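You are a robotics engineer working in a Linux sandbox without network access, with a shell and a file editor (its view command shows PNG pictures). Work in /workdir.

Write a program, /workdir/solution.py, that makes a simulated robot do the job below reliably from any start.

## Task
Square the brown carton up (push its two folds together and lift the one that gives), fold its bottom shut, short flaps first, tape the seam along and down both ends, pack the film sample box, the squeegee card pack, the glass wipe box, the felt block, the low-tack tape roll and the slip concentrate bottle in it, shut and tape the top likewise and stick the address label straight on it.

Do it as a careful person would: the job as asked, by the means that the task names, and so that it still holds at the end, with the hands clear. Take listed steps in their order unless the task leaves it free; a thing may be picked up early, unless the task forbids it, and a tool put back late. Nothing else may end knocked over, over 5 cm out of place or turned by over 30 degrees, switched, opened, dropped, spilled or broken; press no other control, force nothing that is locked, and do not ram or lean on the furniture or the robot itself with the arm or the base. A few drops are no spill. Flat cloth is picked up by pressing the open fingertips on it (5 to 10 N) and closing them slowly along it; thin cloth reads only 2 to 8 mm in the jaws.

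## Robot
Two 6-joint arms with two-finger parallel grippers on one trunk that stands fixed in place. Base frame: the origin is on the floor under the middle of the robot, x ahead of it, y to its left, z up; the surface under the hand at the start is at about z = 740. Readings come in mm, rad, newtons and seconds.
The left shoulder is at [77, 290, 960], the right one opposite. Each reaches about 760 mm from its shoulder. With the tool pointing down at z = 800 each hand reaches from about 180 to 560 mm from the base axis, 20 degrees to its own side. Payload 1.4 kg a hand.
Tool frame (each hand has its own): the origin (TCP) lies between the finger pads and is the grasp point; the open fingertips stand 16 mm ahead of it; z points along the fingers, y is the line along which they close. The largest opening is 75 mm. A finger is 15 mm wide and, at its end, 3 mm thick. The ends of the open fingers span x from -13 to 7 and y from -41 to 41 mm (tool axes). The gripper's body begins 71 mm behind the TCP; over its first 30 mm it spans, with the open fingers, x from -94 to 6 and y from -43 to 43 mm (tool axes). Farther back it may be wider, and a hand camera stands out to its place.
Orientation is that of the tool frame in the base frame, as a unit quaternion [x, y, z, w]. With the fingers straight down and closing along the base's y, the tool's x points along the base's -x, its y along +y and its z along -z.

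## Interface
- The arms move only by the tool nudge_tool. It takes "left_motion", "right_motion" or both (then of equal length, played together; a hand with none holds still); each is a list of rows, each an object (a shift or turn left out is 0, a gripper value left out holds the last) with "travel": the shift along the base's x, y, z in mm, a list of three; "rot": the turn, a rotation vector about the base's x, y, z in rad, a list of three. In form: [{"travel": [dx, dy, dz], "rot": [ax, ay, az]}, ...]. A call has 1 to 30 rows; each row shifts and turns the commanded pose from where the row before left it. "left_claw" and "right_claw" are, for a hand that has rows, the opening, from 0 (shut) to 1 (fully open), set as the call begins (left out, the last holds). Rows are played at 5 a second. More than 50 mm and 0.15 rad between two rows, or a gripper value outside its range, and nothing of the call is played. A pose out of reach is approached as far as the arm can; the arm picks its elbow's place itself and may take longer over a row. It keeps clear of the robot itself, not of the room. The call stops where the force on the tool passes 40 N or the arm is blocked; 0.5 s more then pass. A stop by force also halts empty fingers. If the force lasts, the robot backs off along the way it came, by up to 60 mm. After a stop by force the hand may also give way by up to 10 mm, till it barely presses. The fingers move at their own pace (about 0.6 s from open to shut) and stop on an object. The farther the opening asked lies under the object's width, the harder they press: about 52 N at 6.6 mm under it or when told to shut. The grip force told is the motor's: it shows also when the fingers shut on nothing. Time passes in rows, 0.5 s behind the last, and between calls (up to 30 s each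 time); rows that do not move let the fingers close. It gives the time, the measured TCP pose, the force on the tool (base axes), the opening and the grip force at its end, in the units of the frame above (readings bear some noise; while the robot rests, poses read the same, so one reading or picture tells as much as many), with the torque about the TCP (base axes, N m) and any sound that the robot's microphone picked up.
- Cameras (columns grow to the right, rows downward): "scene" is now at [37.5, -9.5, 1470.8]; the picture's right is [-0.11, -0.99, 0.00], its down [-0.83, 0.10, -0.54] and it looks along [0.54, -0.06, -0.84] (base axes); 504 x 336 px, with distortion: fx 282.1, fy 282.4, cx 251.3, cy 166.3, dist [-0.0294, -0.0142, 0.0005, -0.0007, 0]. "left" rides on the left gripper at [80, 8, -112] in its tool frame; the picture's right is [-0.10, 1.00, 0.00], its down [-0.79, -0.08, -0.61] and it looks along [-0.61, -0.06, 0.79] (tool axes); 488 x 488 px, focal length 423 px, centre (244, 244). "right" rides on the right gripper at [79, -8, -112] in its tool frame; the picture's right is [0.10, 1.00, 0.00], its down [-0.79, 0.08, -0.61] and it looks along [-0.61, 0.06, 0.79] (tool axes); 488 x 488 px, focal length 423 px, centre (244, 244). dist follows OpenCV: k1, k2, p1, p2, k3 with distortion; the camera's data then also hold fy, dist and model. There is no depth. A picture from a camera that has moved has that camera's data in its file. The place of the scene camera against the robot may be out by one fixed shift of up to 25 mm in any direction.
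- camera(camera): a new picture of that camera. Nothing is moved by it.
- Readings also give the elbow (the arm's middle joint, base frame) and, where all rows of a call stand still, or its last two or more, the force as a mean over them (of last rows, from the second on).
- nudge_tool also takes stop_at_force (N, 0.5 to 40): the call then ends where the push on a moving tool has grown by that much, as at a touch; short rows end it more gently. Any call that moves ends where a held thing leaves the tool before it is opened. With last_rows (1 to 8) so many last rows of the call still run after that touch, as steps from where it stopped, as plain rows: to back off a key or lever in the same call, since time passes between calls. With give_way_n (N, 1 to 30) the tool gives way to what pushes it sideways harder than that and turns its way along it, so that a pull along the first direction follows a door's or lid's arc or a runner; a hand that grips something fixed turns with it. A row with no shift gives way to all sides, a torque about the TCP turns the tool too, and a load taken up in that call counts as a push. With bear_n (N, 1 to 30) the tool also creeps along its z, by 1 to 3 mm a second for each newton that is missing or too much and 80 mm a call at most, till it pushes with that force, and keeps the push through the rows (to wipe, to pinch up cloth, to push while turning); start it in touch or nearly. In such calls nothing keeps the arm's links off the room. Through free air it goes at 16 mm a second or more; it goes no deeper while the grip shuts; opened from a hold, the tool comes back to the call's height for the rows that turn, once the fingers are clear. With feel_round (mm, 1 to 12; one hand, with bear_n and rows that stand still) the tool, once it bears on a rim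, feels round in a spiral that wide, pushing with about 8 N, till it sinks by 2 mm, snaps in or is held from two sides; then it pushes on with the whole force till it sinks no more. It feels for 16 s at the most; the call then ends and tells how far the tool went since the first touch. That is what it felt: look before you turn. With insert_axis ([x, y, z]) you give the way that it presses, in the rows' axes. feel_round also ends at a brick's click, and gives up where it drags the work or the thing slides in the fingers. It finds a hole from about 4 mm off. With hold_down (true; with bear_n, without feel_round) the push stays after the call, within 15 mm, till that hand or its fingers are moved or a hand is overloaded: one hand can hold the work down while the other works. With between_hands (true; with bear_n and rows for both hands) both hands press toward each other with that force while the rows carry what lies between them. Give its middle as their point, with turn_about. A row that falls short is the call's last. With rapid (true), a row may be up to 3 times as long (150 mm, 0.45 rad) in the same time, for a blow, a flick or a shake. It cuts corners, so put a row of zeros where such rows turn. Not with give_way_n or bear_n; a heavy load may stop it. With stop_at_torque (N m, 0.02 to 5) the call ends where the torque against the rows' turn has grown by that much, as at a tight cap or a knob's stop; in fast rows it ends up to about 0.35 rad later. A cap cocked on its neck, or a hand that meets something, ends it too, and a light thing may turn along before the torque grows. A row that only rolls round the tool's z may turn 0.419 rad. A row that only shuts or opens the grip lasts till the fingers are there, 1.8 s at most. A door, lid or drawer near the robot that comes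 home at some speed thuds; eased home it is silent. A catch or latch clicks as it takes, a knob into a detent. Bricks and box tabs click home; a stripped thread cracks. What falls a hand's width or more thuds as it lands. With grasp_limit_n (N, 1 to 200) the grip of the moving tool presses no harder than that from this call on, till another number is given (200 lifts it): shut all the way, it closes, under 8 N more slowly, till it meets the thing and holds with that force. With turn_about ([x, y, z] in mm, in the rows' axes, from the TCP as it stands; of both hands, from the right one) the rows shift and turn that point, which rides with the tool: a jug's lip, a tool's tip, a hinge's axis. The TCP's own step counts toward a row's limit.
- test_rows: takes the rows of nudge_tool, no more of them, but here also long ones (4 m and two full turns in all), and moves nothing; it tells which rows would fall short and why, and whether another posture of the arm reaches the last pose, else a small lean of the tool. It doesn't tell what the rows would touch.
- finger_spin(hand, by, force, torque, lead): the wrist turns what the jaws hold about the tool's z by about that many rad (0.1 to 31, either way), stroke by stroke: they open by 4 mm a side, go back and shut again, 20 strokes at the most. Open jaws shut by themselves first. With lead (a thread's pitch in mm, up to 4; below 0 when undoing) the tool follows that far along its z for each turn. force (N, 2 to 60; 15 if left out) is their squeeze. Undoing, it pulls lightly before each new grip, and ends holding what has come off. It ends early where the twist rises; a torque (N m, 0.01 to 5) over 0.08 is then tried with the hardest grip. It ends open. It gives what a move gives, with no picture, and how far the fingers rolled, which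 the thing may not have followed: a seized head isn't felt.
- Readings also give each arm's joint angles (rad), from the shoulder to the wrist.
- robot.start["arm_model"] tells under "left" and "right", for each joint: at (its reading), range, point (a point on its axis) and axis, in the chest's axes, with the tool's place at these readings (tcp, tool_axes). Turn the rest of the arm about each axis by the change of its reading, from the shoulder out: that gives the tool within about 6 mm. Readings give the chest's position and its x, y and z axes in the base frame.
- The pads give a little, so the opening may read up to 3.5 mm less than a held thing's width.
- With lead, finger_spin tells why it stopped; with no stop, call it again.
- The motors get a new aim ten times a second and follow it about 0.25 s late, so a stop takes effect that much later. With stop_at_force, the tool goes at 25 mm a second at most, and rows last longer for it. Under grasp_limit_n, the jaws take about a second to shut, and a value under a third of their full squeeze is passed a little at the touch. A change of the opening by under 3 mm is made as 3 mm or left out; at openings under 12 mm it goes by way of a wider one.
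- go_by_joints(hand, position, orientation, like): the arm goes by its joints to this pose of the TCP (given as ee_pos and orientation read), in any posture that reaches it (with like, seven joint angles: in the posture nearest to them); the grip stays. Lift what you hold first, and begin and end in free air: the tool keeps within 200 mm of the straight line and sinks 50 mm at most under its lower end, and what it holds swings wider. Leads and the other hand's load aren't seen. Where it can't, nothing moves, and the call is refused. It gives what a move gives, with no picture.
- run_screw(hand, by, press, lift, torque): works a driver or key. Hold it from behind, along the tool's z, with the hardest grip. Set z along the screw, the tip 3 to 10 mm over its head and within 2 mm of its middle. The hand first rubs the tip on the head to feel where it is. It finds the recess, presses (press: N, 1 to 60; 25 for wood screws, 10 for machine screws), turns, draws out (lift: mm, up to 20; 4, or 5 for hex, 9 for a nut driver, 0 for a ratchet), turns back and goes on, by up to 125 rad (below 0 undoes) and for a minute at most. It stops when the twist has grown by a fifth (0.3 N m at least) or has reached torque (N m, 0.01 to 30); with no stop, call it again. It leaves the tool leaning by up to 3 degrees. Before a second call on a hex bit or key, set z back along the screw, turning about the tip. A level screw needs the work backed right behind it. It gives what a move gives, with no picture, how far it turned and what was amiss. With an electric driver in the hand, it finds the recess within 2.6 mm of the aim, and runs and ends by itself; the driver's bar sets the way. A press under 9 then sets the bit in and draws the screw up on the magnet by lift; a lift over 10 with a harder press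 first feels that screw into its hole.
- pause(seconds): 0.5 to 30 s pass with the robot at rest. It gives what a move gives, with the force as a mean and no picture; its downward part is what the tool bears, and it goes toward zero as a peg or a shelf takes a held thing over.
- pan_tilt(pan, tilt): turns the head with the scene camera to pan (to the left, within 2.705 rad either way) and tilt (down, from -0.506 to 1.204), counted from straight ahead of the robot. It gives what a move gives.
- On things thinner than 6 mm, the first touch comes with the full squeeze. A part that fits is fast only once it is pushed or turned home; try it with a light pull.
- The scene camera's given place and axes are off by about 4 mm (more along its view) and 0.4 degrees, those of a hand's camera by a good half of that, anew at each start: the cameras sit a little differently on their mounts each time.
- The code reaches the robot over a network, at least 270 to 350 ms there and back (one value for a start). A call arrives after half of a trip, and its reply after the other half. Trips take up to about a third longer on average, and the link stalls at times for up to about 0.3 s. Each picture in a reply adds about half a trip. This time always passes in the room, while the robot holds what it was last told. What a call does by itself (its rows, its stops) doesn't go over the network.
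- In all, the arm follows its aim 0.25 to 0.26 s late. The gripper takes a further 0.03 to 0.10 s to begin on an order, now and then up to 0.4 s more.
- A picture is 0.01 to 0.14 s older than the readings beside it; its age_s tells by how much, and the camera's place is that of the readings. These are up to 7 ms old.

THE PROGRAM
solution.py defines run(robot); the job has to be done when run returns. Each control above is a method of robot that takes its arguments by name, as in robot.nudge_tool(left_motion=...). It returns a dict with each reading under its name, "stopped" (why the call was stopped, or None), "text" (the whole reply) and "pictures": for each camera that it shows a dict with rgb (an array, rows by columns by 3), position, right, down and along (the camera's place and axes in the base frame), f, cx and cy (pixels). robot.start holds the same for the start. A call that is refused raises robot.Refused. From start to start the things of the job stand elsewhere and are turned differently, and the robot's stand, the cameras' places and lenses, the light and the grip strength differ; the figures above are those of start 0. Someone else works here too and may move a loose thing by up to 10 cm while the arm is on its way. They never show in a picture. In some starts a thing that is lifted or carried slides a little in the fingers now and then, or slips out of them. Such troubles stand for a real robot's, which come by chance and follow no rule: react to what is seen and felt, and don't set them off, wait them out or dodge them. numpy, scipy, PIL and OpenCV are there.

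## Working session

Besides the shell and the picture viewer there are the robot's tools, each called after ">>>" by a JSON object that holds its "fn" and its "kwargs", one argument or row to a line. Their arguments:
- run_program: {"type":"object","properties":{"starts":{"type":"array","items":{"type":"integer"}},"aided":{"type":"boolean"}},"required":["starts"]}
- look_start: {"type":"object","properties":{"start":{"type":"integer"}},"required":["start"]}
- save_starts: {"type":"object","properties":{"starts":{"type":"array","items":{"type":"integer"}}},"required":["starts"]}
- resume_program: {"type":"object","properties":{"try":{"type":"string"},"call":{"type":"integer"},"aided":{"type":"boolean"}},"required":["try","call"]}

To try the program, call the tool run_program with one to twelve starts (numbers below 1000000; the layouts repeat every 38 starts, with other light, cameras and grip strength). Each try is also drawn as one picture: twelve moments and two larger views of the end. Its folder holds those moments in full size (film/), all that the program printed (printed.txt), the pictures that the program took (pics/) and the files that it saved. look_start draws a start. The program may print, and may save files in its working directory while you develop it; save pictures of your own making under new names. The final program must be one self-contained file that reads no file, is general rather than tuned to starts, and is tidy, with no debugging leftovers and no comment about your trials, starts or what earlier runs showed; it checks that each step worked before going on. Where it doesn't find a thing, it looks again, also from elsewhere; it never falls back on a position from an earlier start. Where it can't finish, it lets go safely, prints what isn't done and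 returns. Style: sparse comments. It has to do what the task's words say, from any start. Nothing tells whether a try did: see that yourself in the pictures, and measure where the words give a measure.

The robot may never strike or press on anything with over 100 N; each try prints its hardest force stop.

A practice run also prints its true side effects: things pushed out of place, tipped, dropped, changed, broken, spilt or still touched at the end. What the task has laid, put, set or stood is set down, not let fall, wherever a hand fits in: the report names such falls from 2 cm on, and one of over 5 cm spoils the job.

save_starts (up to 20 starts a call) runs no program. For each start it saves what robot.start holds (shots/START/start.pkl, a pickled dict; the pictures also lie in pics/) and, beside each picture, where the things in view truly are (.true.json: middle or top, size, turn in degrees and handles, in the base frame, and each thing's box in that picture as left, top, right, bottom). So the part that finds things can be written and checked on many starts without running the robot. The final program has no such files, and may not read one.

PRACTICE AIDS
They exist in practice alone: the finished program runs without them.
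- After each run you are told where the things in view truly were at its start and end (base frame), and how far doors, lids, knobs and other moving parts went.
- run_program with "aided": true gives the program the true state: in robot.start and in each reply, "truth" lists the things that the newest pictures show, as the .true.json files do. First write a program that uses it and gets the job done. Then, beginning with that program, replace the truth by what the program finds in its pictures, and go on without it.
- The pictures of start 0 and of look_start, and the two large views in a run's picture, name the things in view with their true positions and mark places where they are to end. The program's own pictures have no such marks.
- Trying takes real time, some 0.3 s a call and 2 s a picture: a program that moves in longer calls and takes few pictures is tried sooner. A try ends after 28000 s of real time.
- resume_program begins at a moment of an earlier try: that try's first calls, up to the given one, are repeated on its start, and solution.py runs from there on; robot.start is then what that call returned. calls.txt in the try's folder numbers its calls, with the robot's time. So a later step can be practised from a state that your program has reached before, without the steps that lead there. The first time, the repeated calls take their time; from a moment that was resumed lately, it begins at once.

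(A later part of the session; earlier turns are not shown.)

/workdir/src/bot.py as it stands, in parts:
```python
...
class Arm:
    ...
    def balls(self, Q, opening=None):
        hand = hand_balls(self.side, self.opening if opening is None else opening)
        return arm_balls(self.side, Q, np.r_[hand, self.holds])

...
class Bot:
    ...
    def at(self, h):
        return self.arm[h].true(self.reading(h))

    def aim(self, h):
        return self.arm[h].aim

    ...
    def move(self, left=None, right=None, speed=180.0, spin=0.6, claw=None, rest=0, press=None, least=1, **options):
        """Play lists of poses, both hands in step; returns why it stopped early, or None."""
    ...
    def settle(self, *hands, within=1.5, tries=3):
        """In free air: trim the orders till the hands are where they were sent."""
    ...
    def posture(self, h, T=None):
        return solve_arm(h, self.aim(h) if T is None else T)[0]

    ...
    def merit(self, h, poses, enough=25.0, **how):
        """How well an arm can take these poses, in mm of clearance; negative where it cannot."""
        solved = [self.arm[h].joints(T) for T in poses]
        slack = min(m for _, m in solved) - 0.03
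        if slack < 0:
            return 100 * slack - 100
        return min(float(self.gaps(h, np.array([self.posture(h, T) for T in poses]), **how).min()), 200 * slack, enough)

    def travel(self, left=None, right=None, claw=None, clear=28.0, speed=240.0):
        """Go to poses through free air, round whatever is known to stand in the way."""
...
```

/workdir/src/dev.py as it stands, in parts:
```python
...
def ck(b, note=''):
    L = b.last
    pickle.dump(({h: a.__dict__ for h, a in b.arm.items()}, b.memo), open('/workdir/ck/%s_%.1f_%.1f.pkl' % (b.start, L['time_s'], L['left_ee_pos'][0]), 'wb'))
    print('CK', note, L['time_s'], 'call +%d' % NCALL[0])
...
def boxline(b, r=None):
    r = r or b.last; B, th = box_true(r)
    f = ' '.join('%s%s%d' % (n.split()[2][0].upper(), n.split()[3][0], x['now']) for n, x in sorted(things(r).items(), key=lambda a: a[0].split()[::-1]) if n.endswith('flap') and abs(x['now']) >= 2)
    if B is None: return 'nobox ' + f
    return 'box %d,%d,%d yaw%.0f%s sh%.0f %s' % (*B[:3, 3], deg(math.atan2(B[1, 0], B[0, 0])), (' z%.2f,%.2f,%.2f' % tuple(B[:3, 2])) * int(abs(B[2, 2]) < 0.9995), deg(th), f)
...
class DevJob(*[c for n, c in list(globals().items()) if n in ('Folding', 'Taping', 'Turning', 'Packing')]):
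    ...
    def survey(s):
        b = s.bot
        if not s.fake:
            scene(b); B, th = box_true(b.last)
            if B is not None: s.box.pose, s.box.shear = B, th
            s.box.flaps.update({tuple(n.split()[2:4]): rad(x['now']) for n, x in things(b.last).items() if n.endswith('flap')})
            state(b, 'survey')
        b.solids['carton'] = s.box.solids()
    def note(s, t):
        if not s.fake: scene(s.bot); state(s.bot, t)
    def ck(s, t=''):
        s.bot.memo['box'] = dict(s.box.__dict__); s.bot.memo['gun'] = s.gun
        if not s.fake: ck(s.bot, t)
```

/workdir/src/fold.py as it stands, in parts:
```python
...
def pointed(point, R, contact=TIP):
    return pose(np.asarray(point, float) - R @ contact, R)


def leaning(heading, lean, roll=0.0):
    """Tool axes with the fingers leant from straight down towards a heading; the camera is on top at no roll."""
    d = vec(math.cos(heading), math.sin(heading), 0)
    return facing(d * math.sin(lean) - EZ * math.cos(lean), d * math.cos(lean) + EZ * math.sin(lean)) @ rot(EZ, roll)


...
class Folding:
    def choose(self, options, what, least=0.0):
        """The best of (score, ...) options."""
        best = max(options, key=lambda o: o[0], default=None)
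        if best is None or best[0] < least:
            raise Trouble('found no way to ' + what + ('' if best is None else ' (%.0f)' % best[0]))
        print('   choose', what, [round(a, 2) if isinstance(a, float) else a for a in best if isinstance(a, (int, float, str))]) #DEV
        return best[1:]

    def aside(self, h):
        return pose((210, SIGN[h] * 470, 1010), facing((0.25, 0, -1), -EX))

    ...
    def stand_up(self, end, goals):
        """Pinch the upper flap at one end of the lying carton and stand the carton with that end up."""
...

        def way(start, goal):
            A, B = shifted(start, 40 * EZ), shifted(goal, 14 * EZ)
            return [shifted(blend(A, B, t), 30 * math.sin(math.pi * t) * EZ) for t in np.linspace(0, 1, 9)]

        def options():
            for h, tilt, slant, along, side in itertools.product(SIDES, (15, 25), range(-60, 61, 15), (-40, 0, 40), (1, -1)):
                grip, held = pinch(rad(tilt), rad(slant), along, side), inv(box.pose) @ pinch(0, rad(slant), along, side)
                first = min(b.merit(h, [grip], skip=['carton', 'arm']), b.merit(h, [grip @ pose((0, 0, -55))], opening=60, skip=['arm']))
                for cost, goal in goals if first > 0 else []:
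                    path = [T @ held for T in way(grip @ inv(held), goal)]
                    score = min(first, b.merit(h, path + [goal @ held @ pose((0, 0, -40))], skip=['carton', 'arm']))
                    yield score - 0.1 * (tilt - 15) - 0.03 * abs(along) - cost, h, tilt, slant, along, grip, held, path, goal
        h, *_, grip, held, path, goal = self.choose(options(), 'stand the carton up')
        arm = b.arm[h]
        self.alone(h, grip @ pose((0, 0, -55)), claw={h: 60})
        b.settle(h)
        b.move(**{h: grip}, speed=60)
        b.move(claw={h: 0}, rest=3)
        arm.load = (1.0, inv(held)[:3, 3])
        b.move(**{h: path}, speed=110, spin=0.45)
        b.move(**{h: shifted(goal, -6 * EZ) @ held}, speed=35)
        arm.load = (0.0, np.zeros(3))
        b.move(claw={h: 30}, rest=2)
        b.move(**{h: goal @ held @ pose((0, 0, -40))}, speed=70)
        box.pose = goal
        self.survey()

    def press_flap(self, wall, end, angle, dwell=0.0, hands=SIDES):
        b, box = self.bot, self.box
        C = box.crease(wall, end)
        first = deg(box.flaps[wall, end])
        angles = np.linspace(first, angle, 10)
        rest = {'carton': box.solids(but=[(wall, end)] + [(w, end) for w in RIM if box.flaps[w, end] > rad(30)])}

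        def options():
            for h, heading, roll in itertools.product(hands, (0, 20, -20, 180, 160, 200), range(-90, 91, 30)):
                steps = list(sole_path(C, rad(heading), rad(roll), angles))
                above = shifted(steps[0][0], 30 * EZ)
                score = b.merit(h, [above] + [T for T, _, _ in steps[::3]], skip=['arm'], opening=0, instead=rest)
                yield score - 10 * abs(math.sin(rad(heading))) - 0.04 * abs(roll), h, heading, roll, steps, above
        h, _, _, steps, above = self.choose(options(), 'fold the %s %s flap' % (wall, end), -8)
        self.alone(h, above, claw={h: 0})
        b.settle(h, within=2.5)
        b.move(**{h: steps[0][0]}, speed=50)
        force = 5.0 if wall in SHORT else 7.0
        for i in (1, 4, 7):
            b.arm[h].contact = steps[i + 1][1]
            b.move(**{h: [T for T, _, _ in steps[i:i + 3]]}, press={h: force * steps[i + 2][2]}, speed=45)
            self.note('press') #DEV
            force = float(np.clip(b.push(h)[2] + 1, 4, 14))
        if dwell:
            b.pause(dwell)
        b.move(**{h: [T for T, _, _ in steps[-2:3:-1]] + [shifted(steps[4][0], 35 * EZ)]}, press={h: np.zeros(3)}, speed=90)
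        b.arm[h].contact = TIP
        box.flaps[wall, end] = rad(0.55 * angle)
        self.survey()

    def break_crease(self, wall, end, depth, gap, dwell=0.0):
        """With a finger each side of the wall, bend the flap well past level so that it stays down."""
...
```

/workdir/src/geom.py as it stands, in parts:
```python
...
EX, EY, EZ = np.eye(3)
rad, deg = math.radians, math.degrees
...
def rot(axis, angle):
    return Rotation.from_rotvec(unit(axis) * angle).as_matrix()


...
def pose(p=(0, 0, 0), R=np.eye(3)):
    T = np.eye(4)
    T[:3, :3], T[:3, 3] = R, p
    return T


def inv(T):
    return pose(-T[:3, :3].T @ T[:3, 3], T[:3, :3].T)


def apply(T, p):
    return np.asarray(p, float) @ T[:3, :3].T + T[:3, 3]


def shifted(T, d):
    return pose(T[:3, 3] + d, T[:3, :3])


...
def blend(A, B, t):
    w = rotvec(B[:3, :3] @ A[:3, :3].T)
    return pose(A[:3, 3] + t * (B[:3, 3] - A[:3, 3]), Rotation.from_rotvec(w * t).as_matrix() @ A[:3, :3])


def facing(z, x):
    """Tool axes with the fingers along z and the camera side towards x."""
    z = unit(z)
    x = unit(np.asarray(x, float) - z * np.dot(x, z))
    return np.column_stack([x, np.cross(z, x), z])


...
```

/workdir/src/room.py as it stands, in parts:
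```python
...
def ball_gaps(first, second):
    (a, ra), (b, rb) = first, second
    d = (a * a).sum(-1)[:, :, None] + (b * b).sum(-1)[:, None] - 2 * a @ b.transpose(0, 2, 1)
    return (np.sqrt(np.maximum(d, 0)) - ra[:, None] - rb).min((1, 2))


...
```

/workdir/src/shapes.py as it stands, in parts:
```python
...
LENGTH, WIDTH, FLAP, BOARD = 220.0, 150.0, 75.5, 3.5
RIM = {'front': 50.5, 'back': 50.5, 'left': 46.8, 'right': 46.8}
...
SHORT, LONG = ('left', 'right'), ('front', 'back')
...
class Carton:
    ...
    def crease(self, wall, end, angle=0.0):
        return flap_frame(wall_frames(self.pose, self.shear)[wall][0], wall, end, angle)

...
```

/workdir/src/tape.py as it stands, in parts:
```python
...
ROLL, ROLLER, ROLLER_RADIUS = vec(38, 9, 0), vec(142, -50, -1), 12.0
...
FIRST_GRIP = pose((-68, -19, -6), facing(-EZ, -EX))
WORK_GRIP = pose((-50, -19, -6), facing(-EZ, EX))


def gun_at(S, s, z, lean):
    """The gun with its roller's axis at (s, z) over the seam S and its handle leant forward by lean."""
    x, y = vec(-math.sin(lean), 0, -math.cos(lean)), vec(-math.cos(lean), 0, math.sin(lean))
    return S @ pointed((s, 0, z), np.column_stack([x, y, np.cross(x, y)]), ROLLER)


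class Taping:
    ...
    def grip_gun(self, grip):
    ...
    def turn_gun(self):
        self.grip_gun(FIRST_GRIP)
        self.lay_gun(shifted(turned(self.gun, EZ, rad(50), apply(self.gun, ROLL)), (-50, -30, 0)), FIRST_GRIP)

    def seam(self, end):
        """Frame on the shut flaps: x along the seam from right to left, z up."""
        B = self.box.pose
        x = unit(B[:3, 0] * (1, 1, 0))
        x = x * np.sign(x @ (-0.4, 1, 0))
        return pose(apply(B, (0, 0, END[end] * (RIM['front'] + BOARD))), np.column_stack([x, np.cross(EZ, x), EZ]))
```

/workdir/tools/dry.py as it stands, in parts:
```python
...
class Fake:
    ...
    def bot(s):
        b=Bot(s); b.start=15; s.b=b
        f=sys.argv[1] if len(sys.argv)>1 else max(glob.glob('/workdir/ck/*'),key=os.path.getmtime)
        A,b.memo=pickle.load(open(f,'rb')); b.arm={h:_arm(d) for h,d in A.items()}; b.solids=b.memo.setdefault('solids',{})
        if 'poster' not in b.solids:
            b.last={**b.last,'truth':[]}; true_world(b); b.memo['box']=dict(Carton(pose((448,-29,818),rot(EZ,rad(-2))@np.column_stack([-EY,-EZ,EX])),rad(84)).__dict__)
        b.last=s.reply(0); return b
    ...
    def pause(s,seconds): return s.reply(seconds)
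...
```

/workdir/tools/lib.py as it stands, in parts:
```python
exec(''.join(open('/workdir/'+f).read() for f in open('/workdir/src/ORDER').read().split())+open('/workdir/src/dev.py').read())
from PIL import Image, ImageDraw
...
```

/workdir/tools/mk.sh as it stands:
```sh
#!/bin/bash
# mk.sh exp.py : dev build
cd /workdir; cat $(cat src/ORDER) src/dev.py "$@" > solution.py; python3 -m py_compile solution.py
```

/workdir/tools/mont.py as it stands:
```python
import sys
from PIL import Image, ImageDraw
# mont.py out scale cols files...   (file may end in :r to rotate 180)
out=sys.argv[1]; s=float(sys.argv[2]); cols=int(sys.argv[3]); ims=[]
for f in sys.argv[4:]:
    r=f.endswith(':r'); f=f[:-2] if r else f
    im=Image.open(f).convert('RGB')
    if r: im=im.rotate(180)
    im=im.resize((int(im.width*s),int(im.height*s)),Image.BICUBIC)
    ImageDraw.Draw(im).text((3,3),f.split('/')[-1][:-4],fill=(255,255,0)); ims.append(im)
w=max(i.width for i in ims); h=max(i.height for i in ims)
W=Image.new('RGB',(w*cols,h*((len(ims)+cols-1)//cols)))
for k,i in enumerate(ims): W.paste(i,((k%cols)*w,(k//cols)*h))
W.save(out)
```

View /workdir/v/a.png

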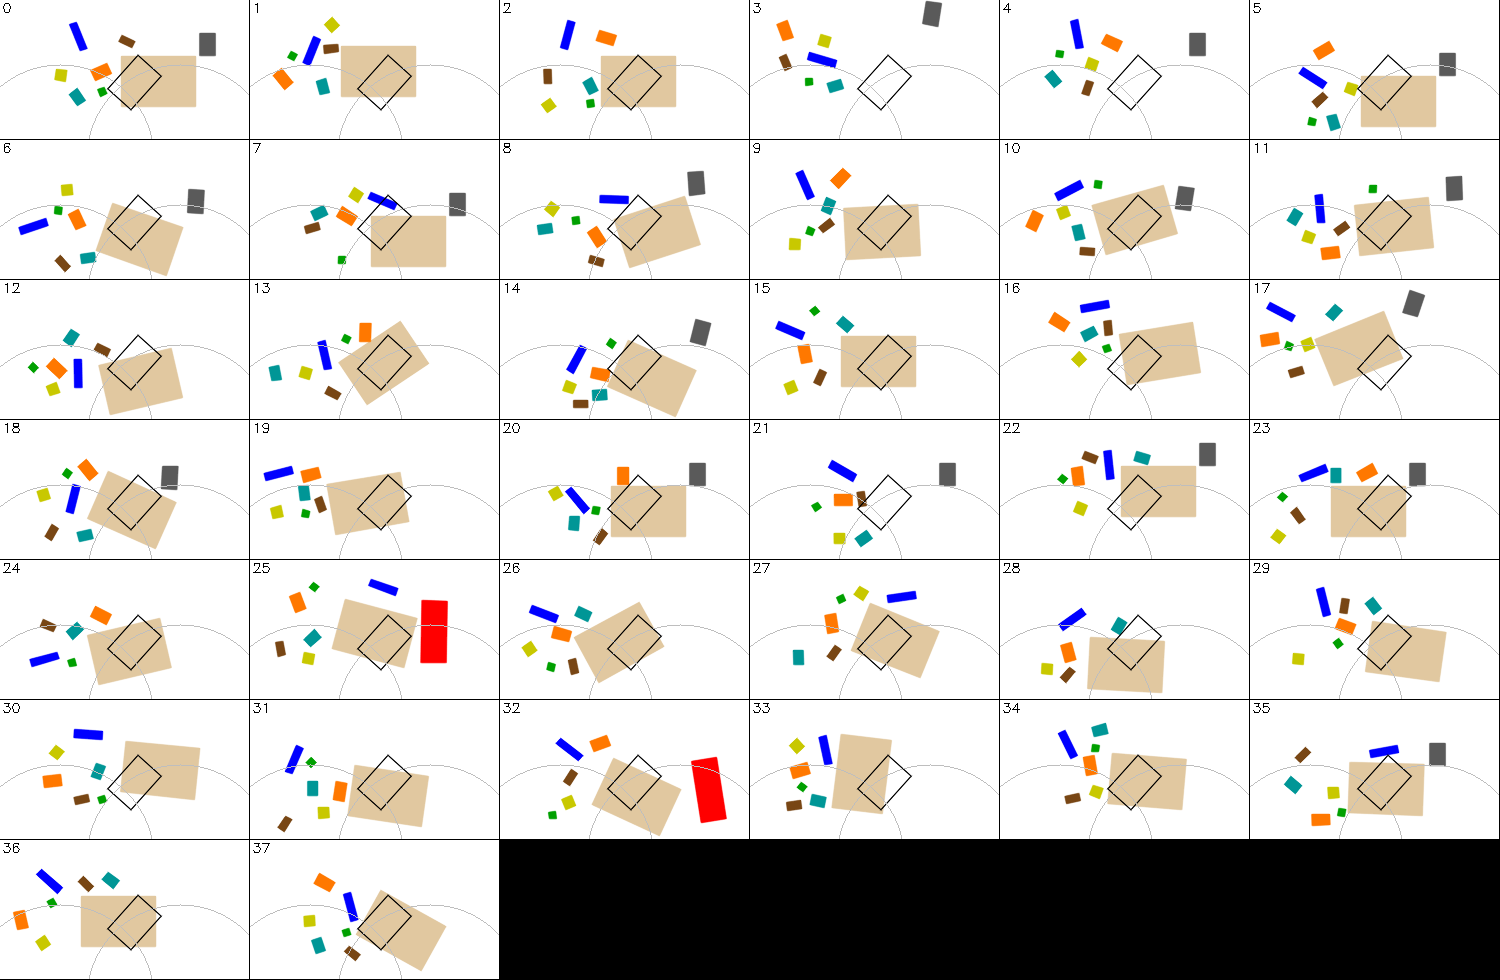

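```bash
cd /workdir
cat >> src/tape.py <<'E'

    def tape_path(self, S):
        marks = ((-165, -40, LEAN_IN), (-END_ROLL, -TAIL, LEAN_IN), (-END_ROLL, 0, LEAN_IN), (0, 12, 0),
                 (105, 12, LEAN_OUT - 12), (END_ROLL, -TAIL, LEAN_OUT), (END_ROLL + 30, -TAIL, LEAN_OUT - 20))
        return [gun_at(S, s, z, rad(lean)) @ WORK_GRIP for s, z, lean in marks]

    def seam_hold(self, S, z):
        return S @ pointed((55, 0, z), leaning(math.pi, rad(40), math.pi))

    def side_hold(self, S):
        """Where the left hand can bear on the carton while the gun goes down the far end."""
        b = self.bot
        gun = b.arm['right'].balls(np.array([b.posture('right', T) for T in self.tape_path(S)[4:]]), 22)
        for s, heading, lean, roll in itertools.product((-60, 0, 60), (90, 120, 150), (35, 55), (180, 120)):
            T = S @ pointed((s, -50, 0), leaning(rad(heading), rad(lean), rad(roll)))
            poses = [shifted(T, 12 * EZ), shifted(T, 45 * EZ)]
            score = b.merit('left', poses, skip=['arm', 'carton'], opening=0)
            if score > 0:
                score = min(score, ball_gaps(gun, b.arm['left'].balls(b.posture('left', T), 0)).min() - 10)
            yield score - 0.02 * (abs(s) + lean), s, heading, lean, roll, T

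    def roll_to(self, S, s, z, lean, force, speed=35.0):
        """Run the roller to a place, bearing on the carton with a force given in the seam's axes."""
        b = self.bot
        goal, push = gun_at(S, s, z, rad(lean)) @ WORK_GRIP, S[:3, :3] @ force
        b.move(right=goal, press={'right': push}, speed=speed, spin=0.35, least=3)
        miss = self.roller(S) - (s, 0, z)
        free = np.asarray(force) == 0
        if abs(miss[free]).max() > 3:
            b.move(right=shifted(goal, -S[:3, :3] @ np.clip(miss * free, -10, 10)), speed=30)
        self.rep(S, (s, z)) #DEV

    def roller(self, S):
        return apply(inv(S) @ self.bot.at('right') @ inv(WORK_GRIP), ROLLER)

    def tape(self, end):
        b, box = self.bot, self.box
        S = self.seam(end)
        b.arm['right'].contact = apply(inv(WORK_GRIP), ROLLER)
        b.travel(right=self.tape_path(S)[0], left=self.seam_hold(S, 80), claw={'left': 64}, speed=180)
        b.settle('left')
        b.move(left=self.seam_hold(S, 38), speed=60)
        b.move(left=self.seam_hold(S, 20), press={'left': -10 * EZ}, speed=30)
        b.move(left=self.seam_hold(S, 0), press={'left': -16 * EZ}, claw={'left': 26}, speed=18)
        for wall in RIM:
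            box.flaps[wall, end] = rad(90)
        self.survey()
        self.ck('held') #DEV
        S = self.seam(end)
        b.move(right=gun_at(S, -END_ROLL - 14, -TAIL, rad(LEAN_IN)) @ WORK_GRIP, speed=60)
        b.settle('right')
        self.roll_to(S, -END_ROLL, -TAIL, LEAN_IN, (0, 0, 0), speed=20)
        self.roll_to(S, -END_ROLL, -TAIL, LEAN_IN, (5.5, 0, 0))
        self.roll_to(S, -END_ROLL, -25, LEAN_IN, (5.5, 0, 0))
        self.roll_to(S, -END_ROLL, -9, LEAN_IN, (4.5, 0, 0), speed=15)
        self.roll_to(S, -END_ROLL, -9, LEAN_IN, (0, 0, 0))
        b.move(right=[gun_at(S, s, z, rad(LEAN_IN)) @ WORK_GRIP for s, z in ((-END_ROLL - 3, 8), (-119, 17))], speed=30)
        self.roll_to(S, -106, 14, LEAN_IN, (0, 0, 0), speed=20)
        self.roll_to(S, -106, 12, LEAN_IN, (0, 0, -6))
        self.roll_to(S, -50, 12, -8, (0, 0, -7))
        self.roll_to(S, 8, 12, 0, (0, 0, -9))
        b.move(press={'left': np.zeros(3)}, least=3)
        b.move(left=shifted(b.aim('left'), S[:3, :3] @ (30, 0, 50)), speed=80)
        b.travel(left=self.aside('left'), claw={'left': 0})
        self.roll_to(S, 60, 12, 18, (0, 0, -7))
        self.roll_to(S, 104, 12, LEAN_OUT - 12, (0, 0, -5.5), speed=25)
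        self.survey()
        *_, hold = self.choose(self.side_hold(S), 'hold the carton')
        b.travel(left=shifted(hold, 45 * EZ))
        b.move(left=hold, speed=50)
        b.move(press={'left': -15 * EZ}, least=4)
        self.ck('side') #DEV
        self.roll_to(S, 104, 12, LEAN_OUT - 12, (0, 0, 0))
        b.move(right=[gun_at(S, s, z, rad(LEAN_OUT)) @ WORK_GRIP for s, z in ((121, 15), (END_ROLL + 4, 6))], speed=30)
        self.roll_to(S, END_ROLL + 2, -10, LEAN_OUT, (0, 0, 0), speed=20)
        self.roll_to(S, END_ROLL, -10, LEAN_OUT, (-4.5, 0, 0))
        self.roll_to(S, END_ROLL, -TAIL, LEAN_OUT, (-5.5, 0, 0), speed=25)
        self.ck('down') #DEV
        for lean in (30, 20, 10): self.roll_to(S, END_ROLL + 0.4 * (LEAN_OUT - lean), -TAIL, lean, (-3, 0, 0))
        self.roll_to(S, END_ROLL + 20, -TAIL, 20, (0, 0, 0))
        self.roll_to(S, END_ROLL + 50, -TAIL + 10, 20, (0, 0, 0))
        self.roll_to(S, END_ROLL + 60, 40, 10, (0, 0, 0))
E
python3 - <<'E'
s=open('/workdir/src/tape.py').read()
s=s.replace("WORK_GRIP = pose((-50, -19, -6), facing(-EZ, EX))\n","WORK_GRIP = pose((-50, -19, -6), facing(-EZ, EX))\nEND_ROLL, TAIL, LEAN_IN, LEAN_OUT = LENGTH / 2 + BOARD + ROLLER_RADIUS, 58.0, -20.0, 44.0\n")
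open('/workdir/src/tape.py','w').write(s)
s=open('/workdir/src/dev.py').read()
s=s.replace("    def note(s, t):","""    def rep(s, S, t):
        if not s.fake: print('  roll', t, s.roller(S).round(0), 'F', (s.bot.push('right') @ S[:3, :3]).round(0), boxline(s.bot)[:22])
    def note(s, t):""")
open('/workdir/src/dev.py','w').write(s)
s=open('/workdir/src/fold.py').read()
old=s[s.index("        force = 5.0 if wall in SHORT else 7.0"):s.index("        if dwell:\n            b.pause(dwell)\n        b.move(**{h: [T for T, _, _ in steps[-2")]
new="""        force = 5.5 if wall in SHORT else 8.5
        for i in (1, 4, 7):
            b.arm[h].contact = steps[i + 1][1]
            b.move(**{h: [T for T, _, _ in steps[i:i + 3]]}, press={h: force * steps[i + 2][2]}, speed=35)
            self.note('press') #DEV
"""
s=s.replace(old,new)
open('/workdir/src/fold.py','w').write(s)
E
cat exp/f1.py; cat > exp/h4.py <<'E'
def run(robot):
    j=DevJob(robot,15); b=j.bot
    j.stand_up('bottom',[(0.05*abs(x-445)+0.3*abs(a-138),pose((x,-70,866),rot(EZ,rad(a))@np.column_stack([-EX,EY,-EZ]))) for x in (445,425) for a in (138,130,120)])
    j.ck('stood')
    for w in SHORT: j.press_flap(w,'bottom',105)
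    for w in SHORT: j.break_crease(w,'bottom',36,22,dwell=6)
    j.ck('short')
    for w in LONG: j.press_flap(w,'bottom',90,dwell=3)
    j.ck('long')
    j.turn_gun(); j.grip_gun(WORK_GRIP); j.ck('gun')
    j.tape('bottom')
E
tools/mk.sh exp/h4.py; python3 tools/dry.py ck/15_59.1_450.4.pkl; head -c 600 runs/030_start15/printed.txt; sed -n 35,39p runs/011_start15/calls.txt | cut -c1-150
```

```text
def run(robot):
    j=DevJob(robot,15); b=j.bot
    b.move(left=shifted(b.aim('left'),(0,40,10)),right=shifted(b.aim('right'),(-20,-60,30)))
    b.move(left=shifted(b.aim('left'),(0,0,100)))
    goals=[(abs(x-400)*0.1+abs(a-25)*0.3,pose((x,-30,866),rot(EZ,rad(a))@np.column_stack([-EY,-EX,-EZ]))) for x in (380,400) for a in (15,25)]
    j.stand_up('bottom',goals); j.ck('stood')
    for w in SHORT: j.press_flap(w,'bottom',105)
    j.ck('half')
    j.break_crease('left','bottom',30,36); j.break_crease('right','bottom',35,30); j.ck('short')
    for w in LONG: j.press_flap(w,'bottom',92,dwell=10*(w=='back'))
    j.ck('long')
   choose stand the carton up [17.07, 'left', 25, 30, 0]
  !! margin right -0.03 [0.58, 0.91, 0.74, 1.56, 2.03, 0.58]
   choose fold the left bottom flap [-1.23, 'right', 160, -60]
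   choose fold the right bottom flap [6.13, 'right', 200, 30]
   choose set the left bottom flap [2.35, 'right', 15]
   choose set the right bottom flap [2.89, 'right', -20]
   choose fold the front bottom flap [16.85, 'right', 0, -60]
   choose fold the back bottom flap [15.93, 'right', 180, -60]
   choose hold the carton [22.7, 60, 120, 55, 120]
dry: 98 calls, 242 s sim, 6.9 s cpu
survey 59s box 448,-29,818 yaw-92 z1.00,-0.03,0.00 sh84  | l e9,1,1 F0,0,1 r e8,6,-1 F0,0,0 
  !! margin right -0.03 [0.58, 0.91, 0.74, 1.56, 2.03, 0.58]
   choose stand the carton up [17.07, 'left', 25, 30, 0]
survey 83s box 412,-24,866 yaw-61 sh82  | l e4,1,-2 F1,-1,-1 r e0,0,3 F0,0,-2 
CK stood 83.4 call +13
   choose fold the left bottom flap [-7.22, 'right', 160, -60]
press 96s box 421,-39,866 yaw-61 sh79 Lb15 | l e1,1,1 F0,0,-1 r e1,6,9 F-1,3,5 
press 99s box 409,-39,866 yaw-69 sh87 Lb75 | l e1,1,1 F0,0,-1 r e7,-3,-7 F0,-1,5 
press 102s box 410,-45,866 yaw-69 sh88 Lb113 | l e0,1,1 F0,0,-35 51.5 s pause
36 55.3 s pause
37 59.1 s pause
38 59.4 s camera
```

```bash
cd /workdir; python3 - <<'E'
s=open('/workdir/exp/h4.py').read()
s=s.replace("    j.stand_up(","""    b.move(left=shifted(b.aim('left'),(0,40,10)),right=shifted(b.aim('right'),(-20,-60,-5)))
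    b.move(left=shifted(b.aim('left'),(0,0,100)))
    j.stand_up(""")
open('/workdir/exp/h4.py','w').write(s)
E
tools/mk.sh exp/h4.py; python3 tools/dry.py ck/15_59.1_450.4.pkl
```

```text
  !! margin right -0.03 [0.58, 0.91, 0.74, 1.56, 2.03, 0.58]
   choose stand the carton up [17.07, 'left', 25, 30, 0]
   choose fold the left bottom flap [-1.23, 'right', 160, -60]
   choose fold the right bottom flap [6.13, 'right', 200, 30]
   choose set the left bottom flap [2.35, 'right', 15]
   choose set the right bottom flap [2.89, 'right', -20]
   choose fold the front bottom flap [16.85, 'right', 0, -60]
   choose fold the back bottom flap [15.93, 'right', 180, -60]
   choose hold the carton [22.7, 60, 120, 55, 120]
dry: 100 calls, 244 s sim, 6.4 s cpu
```

>>> {"fn": "resume_program", "kwargs": {
  "try": "runs/011_start15",
  "call": 37,
  "aided": true
}}

```text
start 15: the program crashed; ended at 106 s after 24 calls; force stops 0; side effects: none; picture: runs/036_start15/film.png
truly, at the start (base frame, mm): brown carton middle [445.0, 35.0, 742.0], turned -90.0 degrees; film sample box middle [599.0, 401.0, 758.0], turned -113.0 degrees; brown carton inside top [400.0, 35.0, 818.0], turned -90.0 degrees; squeegee card pack middle [481.0, 327.0, 749.0], turned 11.0 degrees; glass wipe box middle [629.0, 127.0, 754.0], turned 49.0 degrees; felt block middle [365.0, 252.0, 752.0], turned 155.0 degrees; low-tack tape roll middle [314.0, 398.0, 749.0], turned 112.0 degrees; slip concentrate bottle middle [697.0, 279.0, 775.0], turned -142.0 degrees; brown carton left bottom flap middle [360.0, 70.0, 748.0], turned to 0.0 degrees (shut 90.0, open 0.0); brown carton back bottom flap middle [356.0, -115.0, 751.0], turned to 0.0 degrees (shut 90.0, open 0.0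); brown carton front bottom flap middle [356.0, 35.0, 742.0], turned to 0.0 degrees (shut 90.0, open 0.0); brown carton left wall middle [445.0, 70.0, 748.0], turned to 2.0 degrees (shut 90.0, open 0.0); brown carton back wall middle [445.0, -115.0, 751.0], turned to 178.0 degrees (shut 90.0, open 0.0); brown carton left top flap middle [530.0, 70.0, 748.0], turned to 0.0 degrees (shut 90.0, open 0.0); brown carton front top flap middle [534.0, 35.0, 742.0], turned to 0.0 degrees (shut 90.0, open 0.0); brown carton back top flap middle [534.0, -115.0, 751.0], turned to 0.0 degrees (shut 90.0, open 0.0)
truly, at the end (base frame, mm): brown carton middle [412.0, -142.0, 742.0], turned -42.0 degrees; film sample box middle [599.0, 401.0, 758.0], turned -113.0 degrees; squeegee card pack middle [481.0, 327.0, 749.0], turned 11.0 degrees; glass wipe box middle [629.0, 127.0, 754.0], turned 49.0 degrees; felt block middle [365.0, 252.0, 752.0], turned 155.0 degrees; low-tack tape roll middle [314.0, 398.0, 749.0], turned 112.0 degrees; slip concentrate bottle middle [697.0, 279.0, 775.0], turned -142.0 degrees; address label middle [630.0, -285.0, 815.0], turned -90.0 degrees; brown carton back top flap middle [486.0, -89.0, 894.0], turned to 0.8 degrees (shut 90.0, open 0.0); brown carton back wall middle [427.0, -155.0, 894.0], turned to 97.5 degrees (shut 90.0, open 0.0); brown carton left top flap middle [393.0, -11.0, 818.0], turned to 0.7 degrees (shut 90.0, open 0.0); brown carton left wall middle [336.0, -74.0, 818.0], turned to 82.5 degrees (shut 90.0, open 0.0); brown carton back bottom flap middle [368.0, -221.0, 899.0], turned to -7.9 degrees (shut 90.0, open 0.0); brown carton left bottom flap middle [280.0, -137.0, 818.0], turned to 0.0 degrees (shut 90.0,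 open 0.0); brown carton front top flap middle [472.0, -76.0, 742.0], turned to 0.8 degrees (shut 90.0, open 0.0); brown carton front bottom flap middle [353.0, -209.0, 742.0], turned to 1.1 degrees (shut 90.0, open 0.0)
truly, parts that move: brown carton left bottom flap turns from 90 (shut) to 0 (open) degrees: 0 at the start, 0 to 0 on the way, 0 at the end; brown carton back bottom flap turns from 90 (shut) to 0 (open) degrees: 0 at the start, -23.5 to 0 on the way, -7.9 at the end; brown carton front bottom flap turns from 90 (shut) to 0 (open) degrees: 0 at the start, 0 to 1.1 on the way, 1.1 at the end; brown carton left wall turns from 90 (shut) to 0 (open) degrees: 2 at the start, 2 to 92.9 on the way, 82.5 at the end; brown carton back wall turns from 90 (shut) to 0 (open) degrees: 178 at the start, 87.1 to 178 on the way, 97.5 at the end; brown carton left top flap turns from 90 (shut) to 0 (open) degrees: 0 at the start, 0 to 1.3 on the way, 0.7 at the end; brown carton front top flap turns from 90 (shut) to 0 (open) degrees: 0 at the start, 0 to 2.4 on the way, 0.8 at the end; brown carton back top flap turns from 90 (shut) to 0 (open) degrees: 0 at the start, -1.1 to 0.8 on the way, 0.8 at the end
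survey 59s box 448,-29,818 yaw-92 z1.00,-0.03,0.00 sh84  | l e9,1,1 F0,0,1 r e8,6,-1 F0,0,0 
  !! margin right -0.03 [0.58, 0.91, 0.74, 1.56, 2.03, 0.58]
   choose stand the carton up [17.07, 'left', 25, 30, 0]
survey 84s box 505,-19,885 yaw-40 z0.40,0.48,-0.78 sh93 Bb-9 Ft2 | l e7,2,-3 F1,0,-2 r e0,0,4 F0,0,-1 
CK stood 84.2 call +13
   choose fold the left bottom flap [17.49, 'right', 0, 0]
press 96s box 418,-148,817 yaw-42 z0.67,0.74,0.00 sh83 Bb-7 | l e1,0,1 F0,0,-1 r e-3,11,-23 F-1,0,1 
press 99s box 418,-148,817 yaw-42 z0.67,0.74,0.00 sh83 Bb-7 | l e1,0,1 F0,0,-1 r e-4,10,-18 F0,0,1 
press 102s box 419,-148,817 yaw-42 z0.67,0.74,-0.00 sh82 Bb-7 | l e1,0,1 F0,0,-1 r e-7,7,-20 F1,0,-1 
survey 105s box 419,-148,817 yaw-42 z0.67,0.74,-0.00 sh82 Bb-7 | l e1,0,0 F0,0,-1 r e0,3,-3 F-1,0,0 
Traceback (most recent call last):
  File "solution.py", line 1099, in run
    for w in SHORT: j.press_flap(w,'bottom',105)
                    ~~~~~~~~~~~~^^^^^^^^^^^^^^^^
  File "solution.py", line 733, in press_flap
    h, _, _, steps, above = self.choose(options(), 'fold the %s %s flap' % (wall, end), -8)
                            ~~~~~~~~~~~^^^^^^^^^^^^^^^^^^^^^^^^^^^^^^^^^^^^^^^^^^^^^^^^^^^^
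  File "solution.py", line 672, in choose
    raise Trouble('found no way to ' + what + ('' if best is None else ' (%.0f)' % best[0]))
<run_path>.Trouble: found no way to fold the right bottom flap (-36)
```

```bash
cd /workdir; rm -f v/a.png; R=runs/036_start15; ls $R/film; sed -n 38,52p $R/calls.txt | cut -c1-120; python3 tools/mont.py v/a.png 0.7 3 $(ls $R/film/*.png | sed -n 3,8p)
```

```text
00_55s.png
01_59s.png
02_60s.png
03_70s.png
04_80s.png
05_85s.png
06_96s.png
07_96s.png
08_99s.png
09_102s.png
10_106s.png
11_106s.png
38 59.4 s camera
39 59.9 s camera
40 61.3 s nudge_tool
41 62.7 s nudge_tool
42 70.0 s nudge_tool
43 71.0 s nudge_tool
44 72.9 s nudge_tool
45 74.9 s nudge_tool
46 79.6 s nudge_tool
47 81.0 s nudge_tool
48 82.4 s nudge_tool
49 84.2 s nudge_tool
50 84.6 s camera
51 90.6 s nudge_tool
52 91.6 s nudge_tool
```

View /workdir/v/a.png

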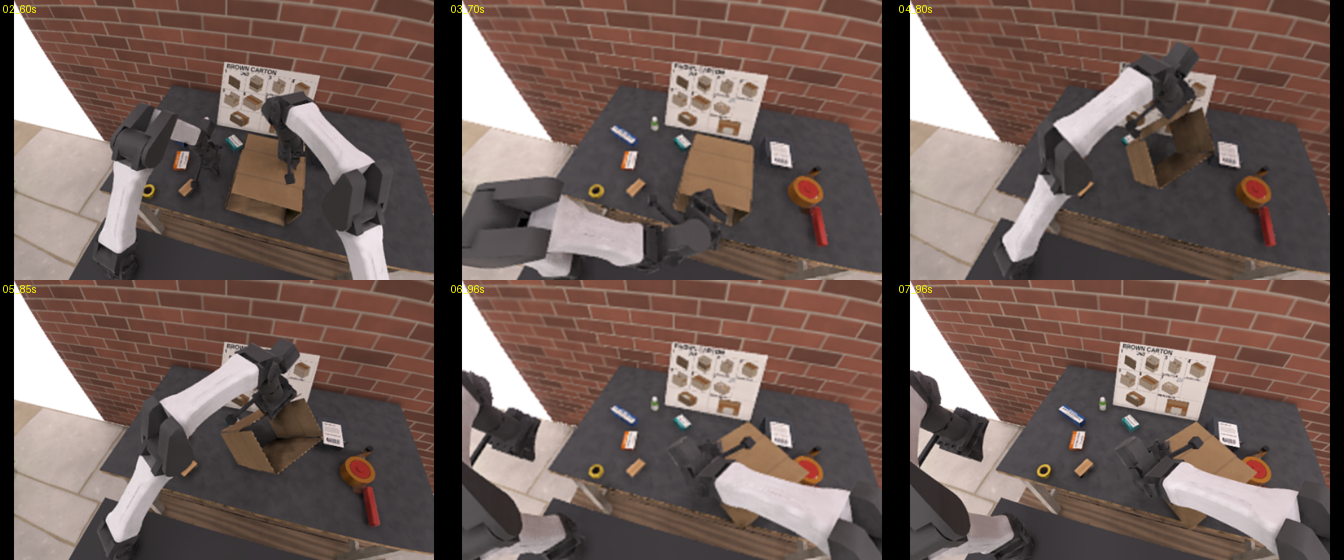

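```bash
cd /workdir; python3 - <<'E'
s=open('/workdir/src/fold.py').read()
s=s.replace("""        b.move(**{h: path}, speed=110, spin=0.45)
        b.move(**{h: shifted(goal, -6 * EZ) @ held}, speed=35)
        arm.load = (0.0, np.zeros(3))
        b.move(claw={h: 30}, rest=2)
""","""        self.note('pinched') #DEV
        for k in (0, 3, 6):
            b.move(**{h: path[k:k + 3]}, speed=110, spin=0.45)
            self.note('path') #DEV
        b.move(**{h: shifted(goal, -6 * EZ) @ held}, speed=35)
        self.note('down') #DEV
        arm.load = (0.0, np.zeros(3))
        b.move(claw={h: 30}, rest=2)
        self.note('open') #DEV
""")
open('/workdir/src/fold.py','w').write(s)
s=open('/workdir/exp/h4.py').read()
open('/workdir/exp/h5.py','w').write(s[:s.index("    j.ck('stood')")])
E
tools/mk.sh exp/h5.py; python3 tools/dry.py ck/15_59.1_450.4.pkl
```

```text
  !! margin right -0.03 [0.58, 0.91, 0.74, 1.56, 2.03, 0.58]
   choose stand the carton up [17.07, 'left', 25, 30, 0]
dry: 12 calls, 22 s sim, 2.6 s cpu
```

>>> {"fn": "resume_program", "kwargs": {
  "try": "runs/011_start15",
  "call": 37,
  "aided": true
}}

```text
start 15: the program ran to its end; ended at 89 s after 21 calls; force stops 0; side effects: kit carton back bottom is still touched; picture: runs/037_start15/film.png
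truly, at the start (base frame, mm): brown carton middle [445.0, 35.0, 742.0], turned -90.0 degrees; film sample box middle [599.0, 401.0, 758.0], turned -113.0 degrees; brown carton inside top [400.0, 35.0, 818.0], turned -90.0 degrees; squeegee card pack middle [481.0, 327.0, 749.0], turned 11.0 degrees; glass wipe box middle [629.0, 127.0, 754.0], turned 49.0 degrees; felt block middle [365.0, 252.0, 752.0], turned 155.0 degrees; low-tack tape roll middle [314.0, 398.0, 749.0], turned 112.0 degrees; slip concentrate bottle middle [697.0, 279.0, 775.0], turned -142.0 degrees; brown carton left bottom flap middle [360.0, 70.0, 748.0], turned to 0.0 degrees (shut 90.0, open 0.0); brown carton back bottom flap middle [356.0, -115.0, 751.0], turned to 0.0 degrees (shut 90.0, open 0.0); brown carton front bottom flap middle [356.0, 35.0, 742.0], turned to 0.0 degrees (shut 90.0, open 0.0); brown carton left wall middle [445.0, 70.0, 748.0], turned to 2.0 degrees (shut 90.0, open 0.0); brown carton back wall middle [445.0, -115.0, 751.0], turned to 178.0 degrees (shut 90.0, open 0.0); brown carton left top flap middle [530.0, 70.0, 748.0], turned to 0.0 degrees (shut 90.0, open 0.0); brown carton front top flap middle [534.0, 35.0, 742.0], turned to 0.0 degrees (shut 90.0, open 0.0); brown carton back top flap middle [534.0, -115.0, 751.0], turned to 0.0 degrees (shut 90.0, open 0.0)
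truly, at the end (base frame, mm): brown carton middle [483.0, -66.0, 831.0], turned -40.0 degrees; brown carton inside top [500.0, -46.0, 916.0], turned -40.0 degrees; felt block middle [365.0, 252.0, 752.0], turned 155.0 degrees; address label middle [630.0, -285.0, 815.0], turned -90.0 degrees; brown carton back bottom flap middle [510.0, -11.0, 1005.0], turned to -13.0 degrees (shut 90.0, open 0.0); brown carton back wall middle [544.0, 29.0, 935.0], turned to 84.5 degrees (shut 90.0, open 0.0); brown carton left bottom flap middle [391.0, 10.0, 946.0], turned to 0.0 degrees (shut 90.0, open 0.0); brown carton left wall middle [428.0, 53.0, 883.0], turned to 95.5 degrees (shut 90.0, open 0.0); brown carton front bottom flap middle [444.0, -112.0, 897.0], turned to 0.7 degrees (shut 90.0, open 0.0); brown carton right bottom flap middle [562.0, -134.0, 946.0], turned to -0.0 degrees (shut 90.0, open 0.0); brown carton back top flap middle [583.0, 76.0, 870.0], turned to -1.0 degrees (shut 90.0, open 0.0); brown carton right wall middle [599.0, -90.0, 883.0], turned to 95.5 degrees (shut 90.0, open 0.0); brown carton left top flap middle [465.0, 97.0, 821.0], turned to 0.9 degrees (shut 90.0, open 0.0); brown carton right top flap middle [636.0, -46.0, 821.0], turned to 0.0 degrees (shut 90.0, open 0.0); brown carton front top flap middle [522.0, -19.0, 767.0], turned to 3.3 degrees (shut 90.0, open 0.0); carton leaflet middle [829.0, 30.0, 873.0], turned -90.0 degrees
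truly, parts that move: brown carton left bottom flap turns from 90 (shut) to 0 (open) degrees: 0 at the start, 0 to 0 on the way, 0 at the end; brown carton back bottom flap turns from 90 (shut) to 0 (open) degrees: 0 at the start, -28.7 to 0.1 on the way, -13 at the end; brown carton front bottom flap turns from 90 (shut) to 0 (open) degrees: 0 at the start, 0 to 0.8 on the way, 0.7 at the end; brown carton left wall turns from 90 (shut) to 0 (open) degrees: 2 at the start, 2 to 95.5 on the way, 95.5 at the end; brown carton back wall turns from 90 (shut) to 0 (open) degrees: 178 at the start, 84.5 to 178 on the way, 84.5 at the end; brown carton left top flap turns from 90 (shut) to 0 (open) degrees: 0 at the start, 0 to 1.3 on the way, 0.9 at the end; brown carton front top flap turns from 90 (shut) to 0 (open) degrees: 0 at the start, 0 to 8.4 on the way, 3.3 at the end; brown carton back top flap turns from 90 (shut) to 0 (open) degrees: 0 at the start, -1.1 to 0 on the way, -1 at the end
survey 59s box 448,-29,818 yaw-92 z1.00,-0.03,0.00 sh84  | l e9,1,1 F0,0,1 r e8,6,-1 F0,0,0 
  !! margin right -0.03 [0.58, 0.91, 0.74, 1.56, 2.03, 0.58]
   choose stand the carton up [17.07, 'left', 25, 30, 0]
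pinched 75s box 461,-33,822 yaw-92 z1.00,-0.04,-0.09 sh79 Bb-16 | l e5,-7,9 F0,0,2 r e0,1,4 F0,0,-2 
path 78s box 457,-33,879 yaw-80 z0.87,0.10,-0.49 sh79 Bb-9 | l e6,0,11 F1,0,1 r e0,1,4 F0,0,-1 
path 80s box 486,-33,895 yaw-61 z0.66,0.24,-0.71 sh79 Bb-14 | l e14,4,21 F1,1,3 r e0,1,4 F0,0,-1 
path 82s box 530,-18,895 yaw-44 z0.49,0.35,-0.80 sh76 Bb-24 Ft8 | l e33,12,60 F1,4,10 r e0,1,4 F0,0,-1 
down 84s box 530,-22,880 yaw-42 z0.42,0.46,-0.78 sh90 Bb-28 | l e35,8,65 F0,5,10 r e0,1,3 F0,0,-2 
open 86s box 527,-28,879 yaw-42 z0.44,0.49,-0.76 sh88 Bb-10 Ft8 | l e16,0,29 F1,0,4 r e-1,1,3 F0,0,-2 
survey 88s box 513,-18,883 yaw-40 z0.43,0.52,-0.74 sh96 Bb-13 Ft3 | l e7,3,-4 F1,0,-2 r e-1,1,3 F0,0,-2
```

```bash
cd /workdir; python3 - <<'E'
s=open('/workdir/src/fold.py').read()
old=s[s.index("        def way(start, goal):"):s.index("        def options():\n            for h, tilt")]
new="""        def way(start, goal):
            inward = -(goal @ inv(box.pose) @ box.crease(wall, end))[:3, 1]
            A, B = shifted(start, 45 * EZ), shifted(goal, 30 * EZ + 25 * inward)
            return [shifted(blend(A, B, t), 45 * math.sin(math.pi * t) * EZ) for t in np.linspace(0, 1, 9)] + [shifted(goal, 12 * EZ + 18 * inward)]

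"""
s=s.replace(old,new)
s=s.replace("""        for k in (0, 3, 6):
            b.move(**{h: path[k:k + 3]}, speed=110, spin=0.45)
            self.note('path') #DEV
        b.move(**{h: shifted(goal, -6 * EZ) @ held}, speed=35)
""","""        b.move(**{h: path[:-1]}, speed=110, spin=0.45, rest=2)
        self.note('path') #DEV
        b.move(**{h: [path[-1], shifted(goal, -4 * EZ) @ held]}, speed=35)
""")
open('/workdir/src/fold.py','w').write(s)
E
tools/mk.sh exp/h4.py; python3 tools/dry.py ck/15_59.1_450.4.pkl
```

```text
  !! margin right -0.03 [0.58, 0.91, 0.74, 1.56, 2.03, 0.58]
   choose stand the carton up [16.07, 'left', 25, 30, 0]
   choose fold the left bottom flap [-1.23, 'right', 160, -60]
   choose fold the right bottom flap [6.13, 'right', 200, 30]
   choose set the left bottom flap [2.35, 'right', 15]
   choose set the right bottom flap [2.89, 'right', -20]
   choose fold the front bottom flap [16.85, 'right', 0, -60]
   choose fold the back bottom flap [15.93, 'right', 180, -60]
   choose hold the carton [23.9, 0, 120, 55, 120]
dry: 100 calls, 246 s sim, 6.2 s cpu
```

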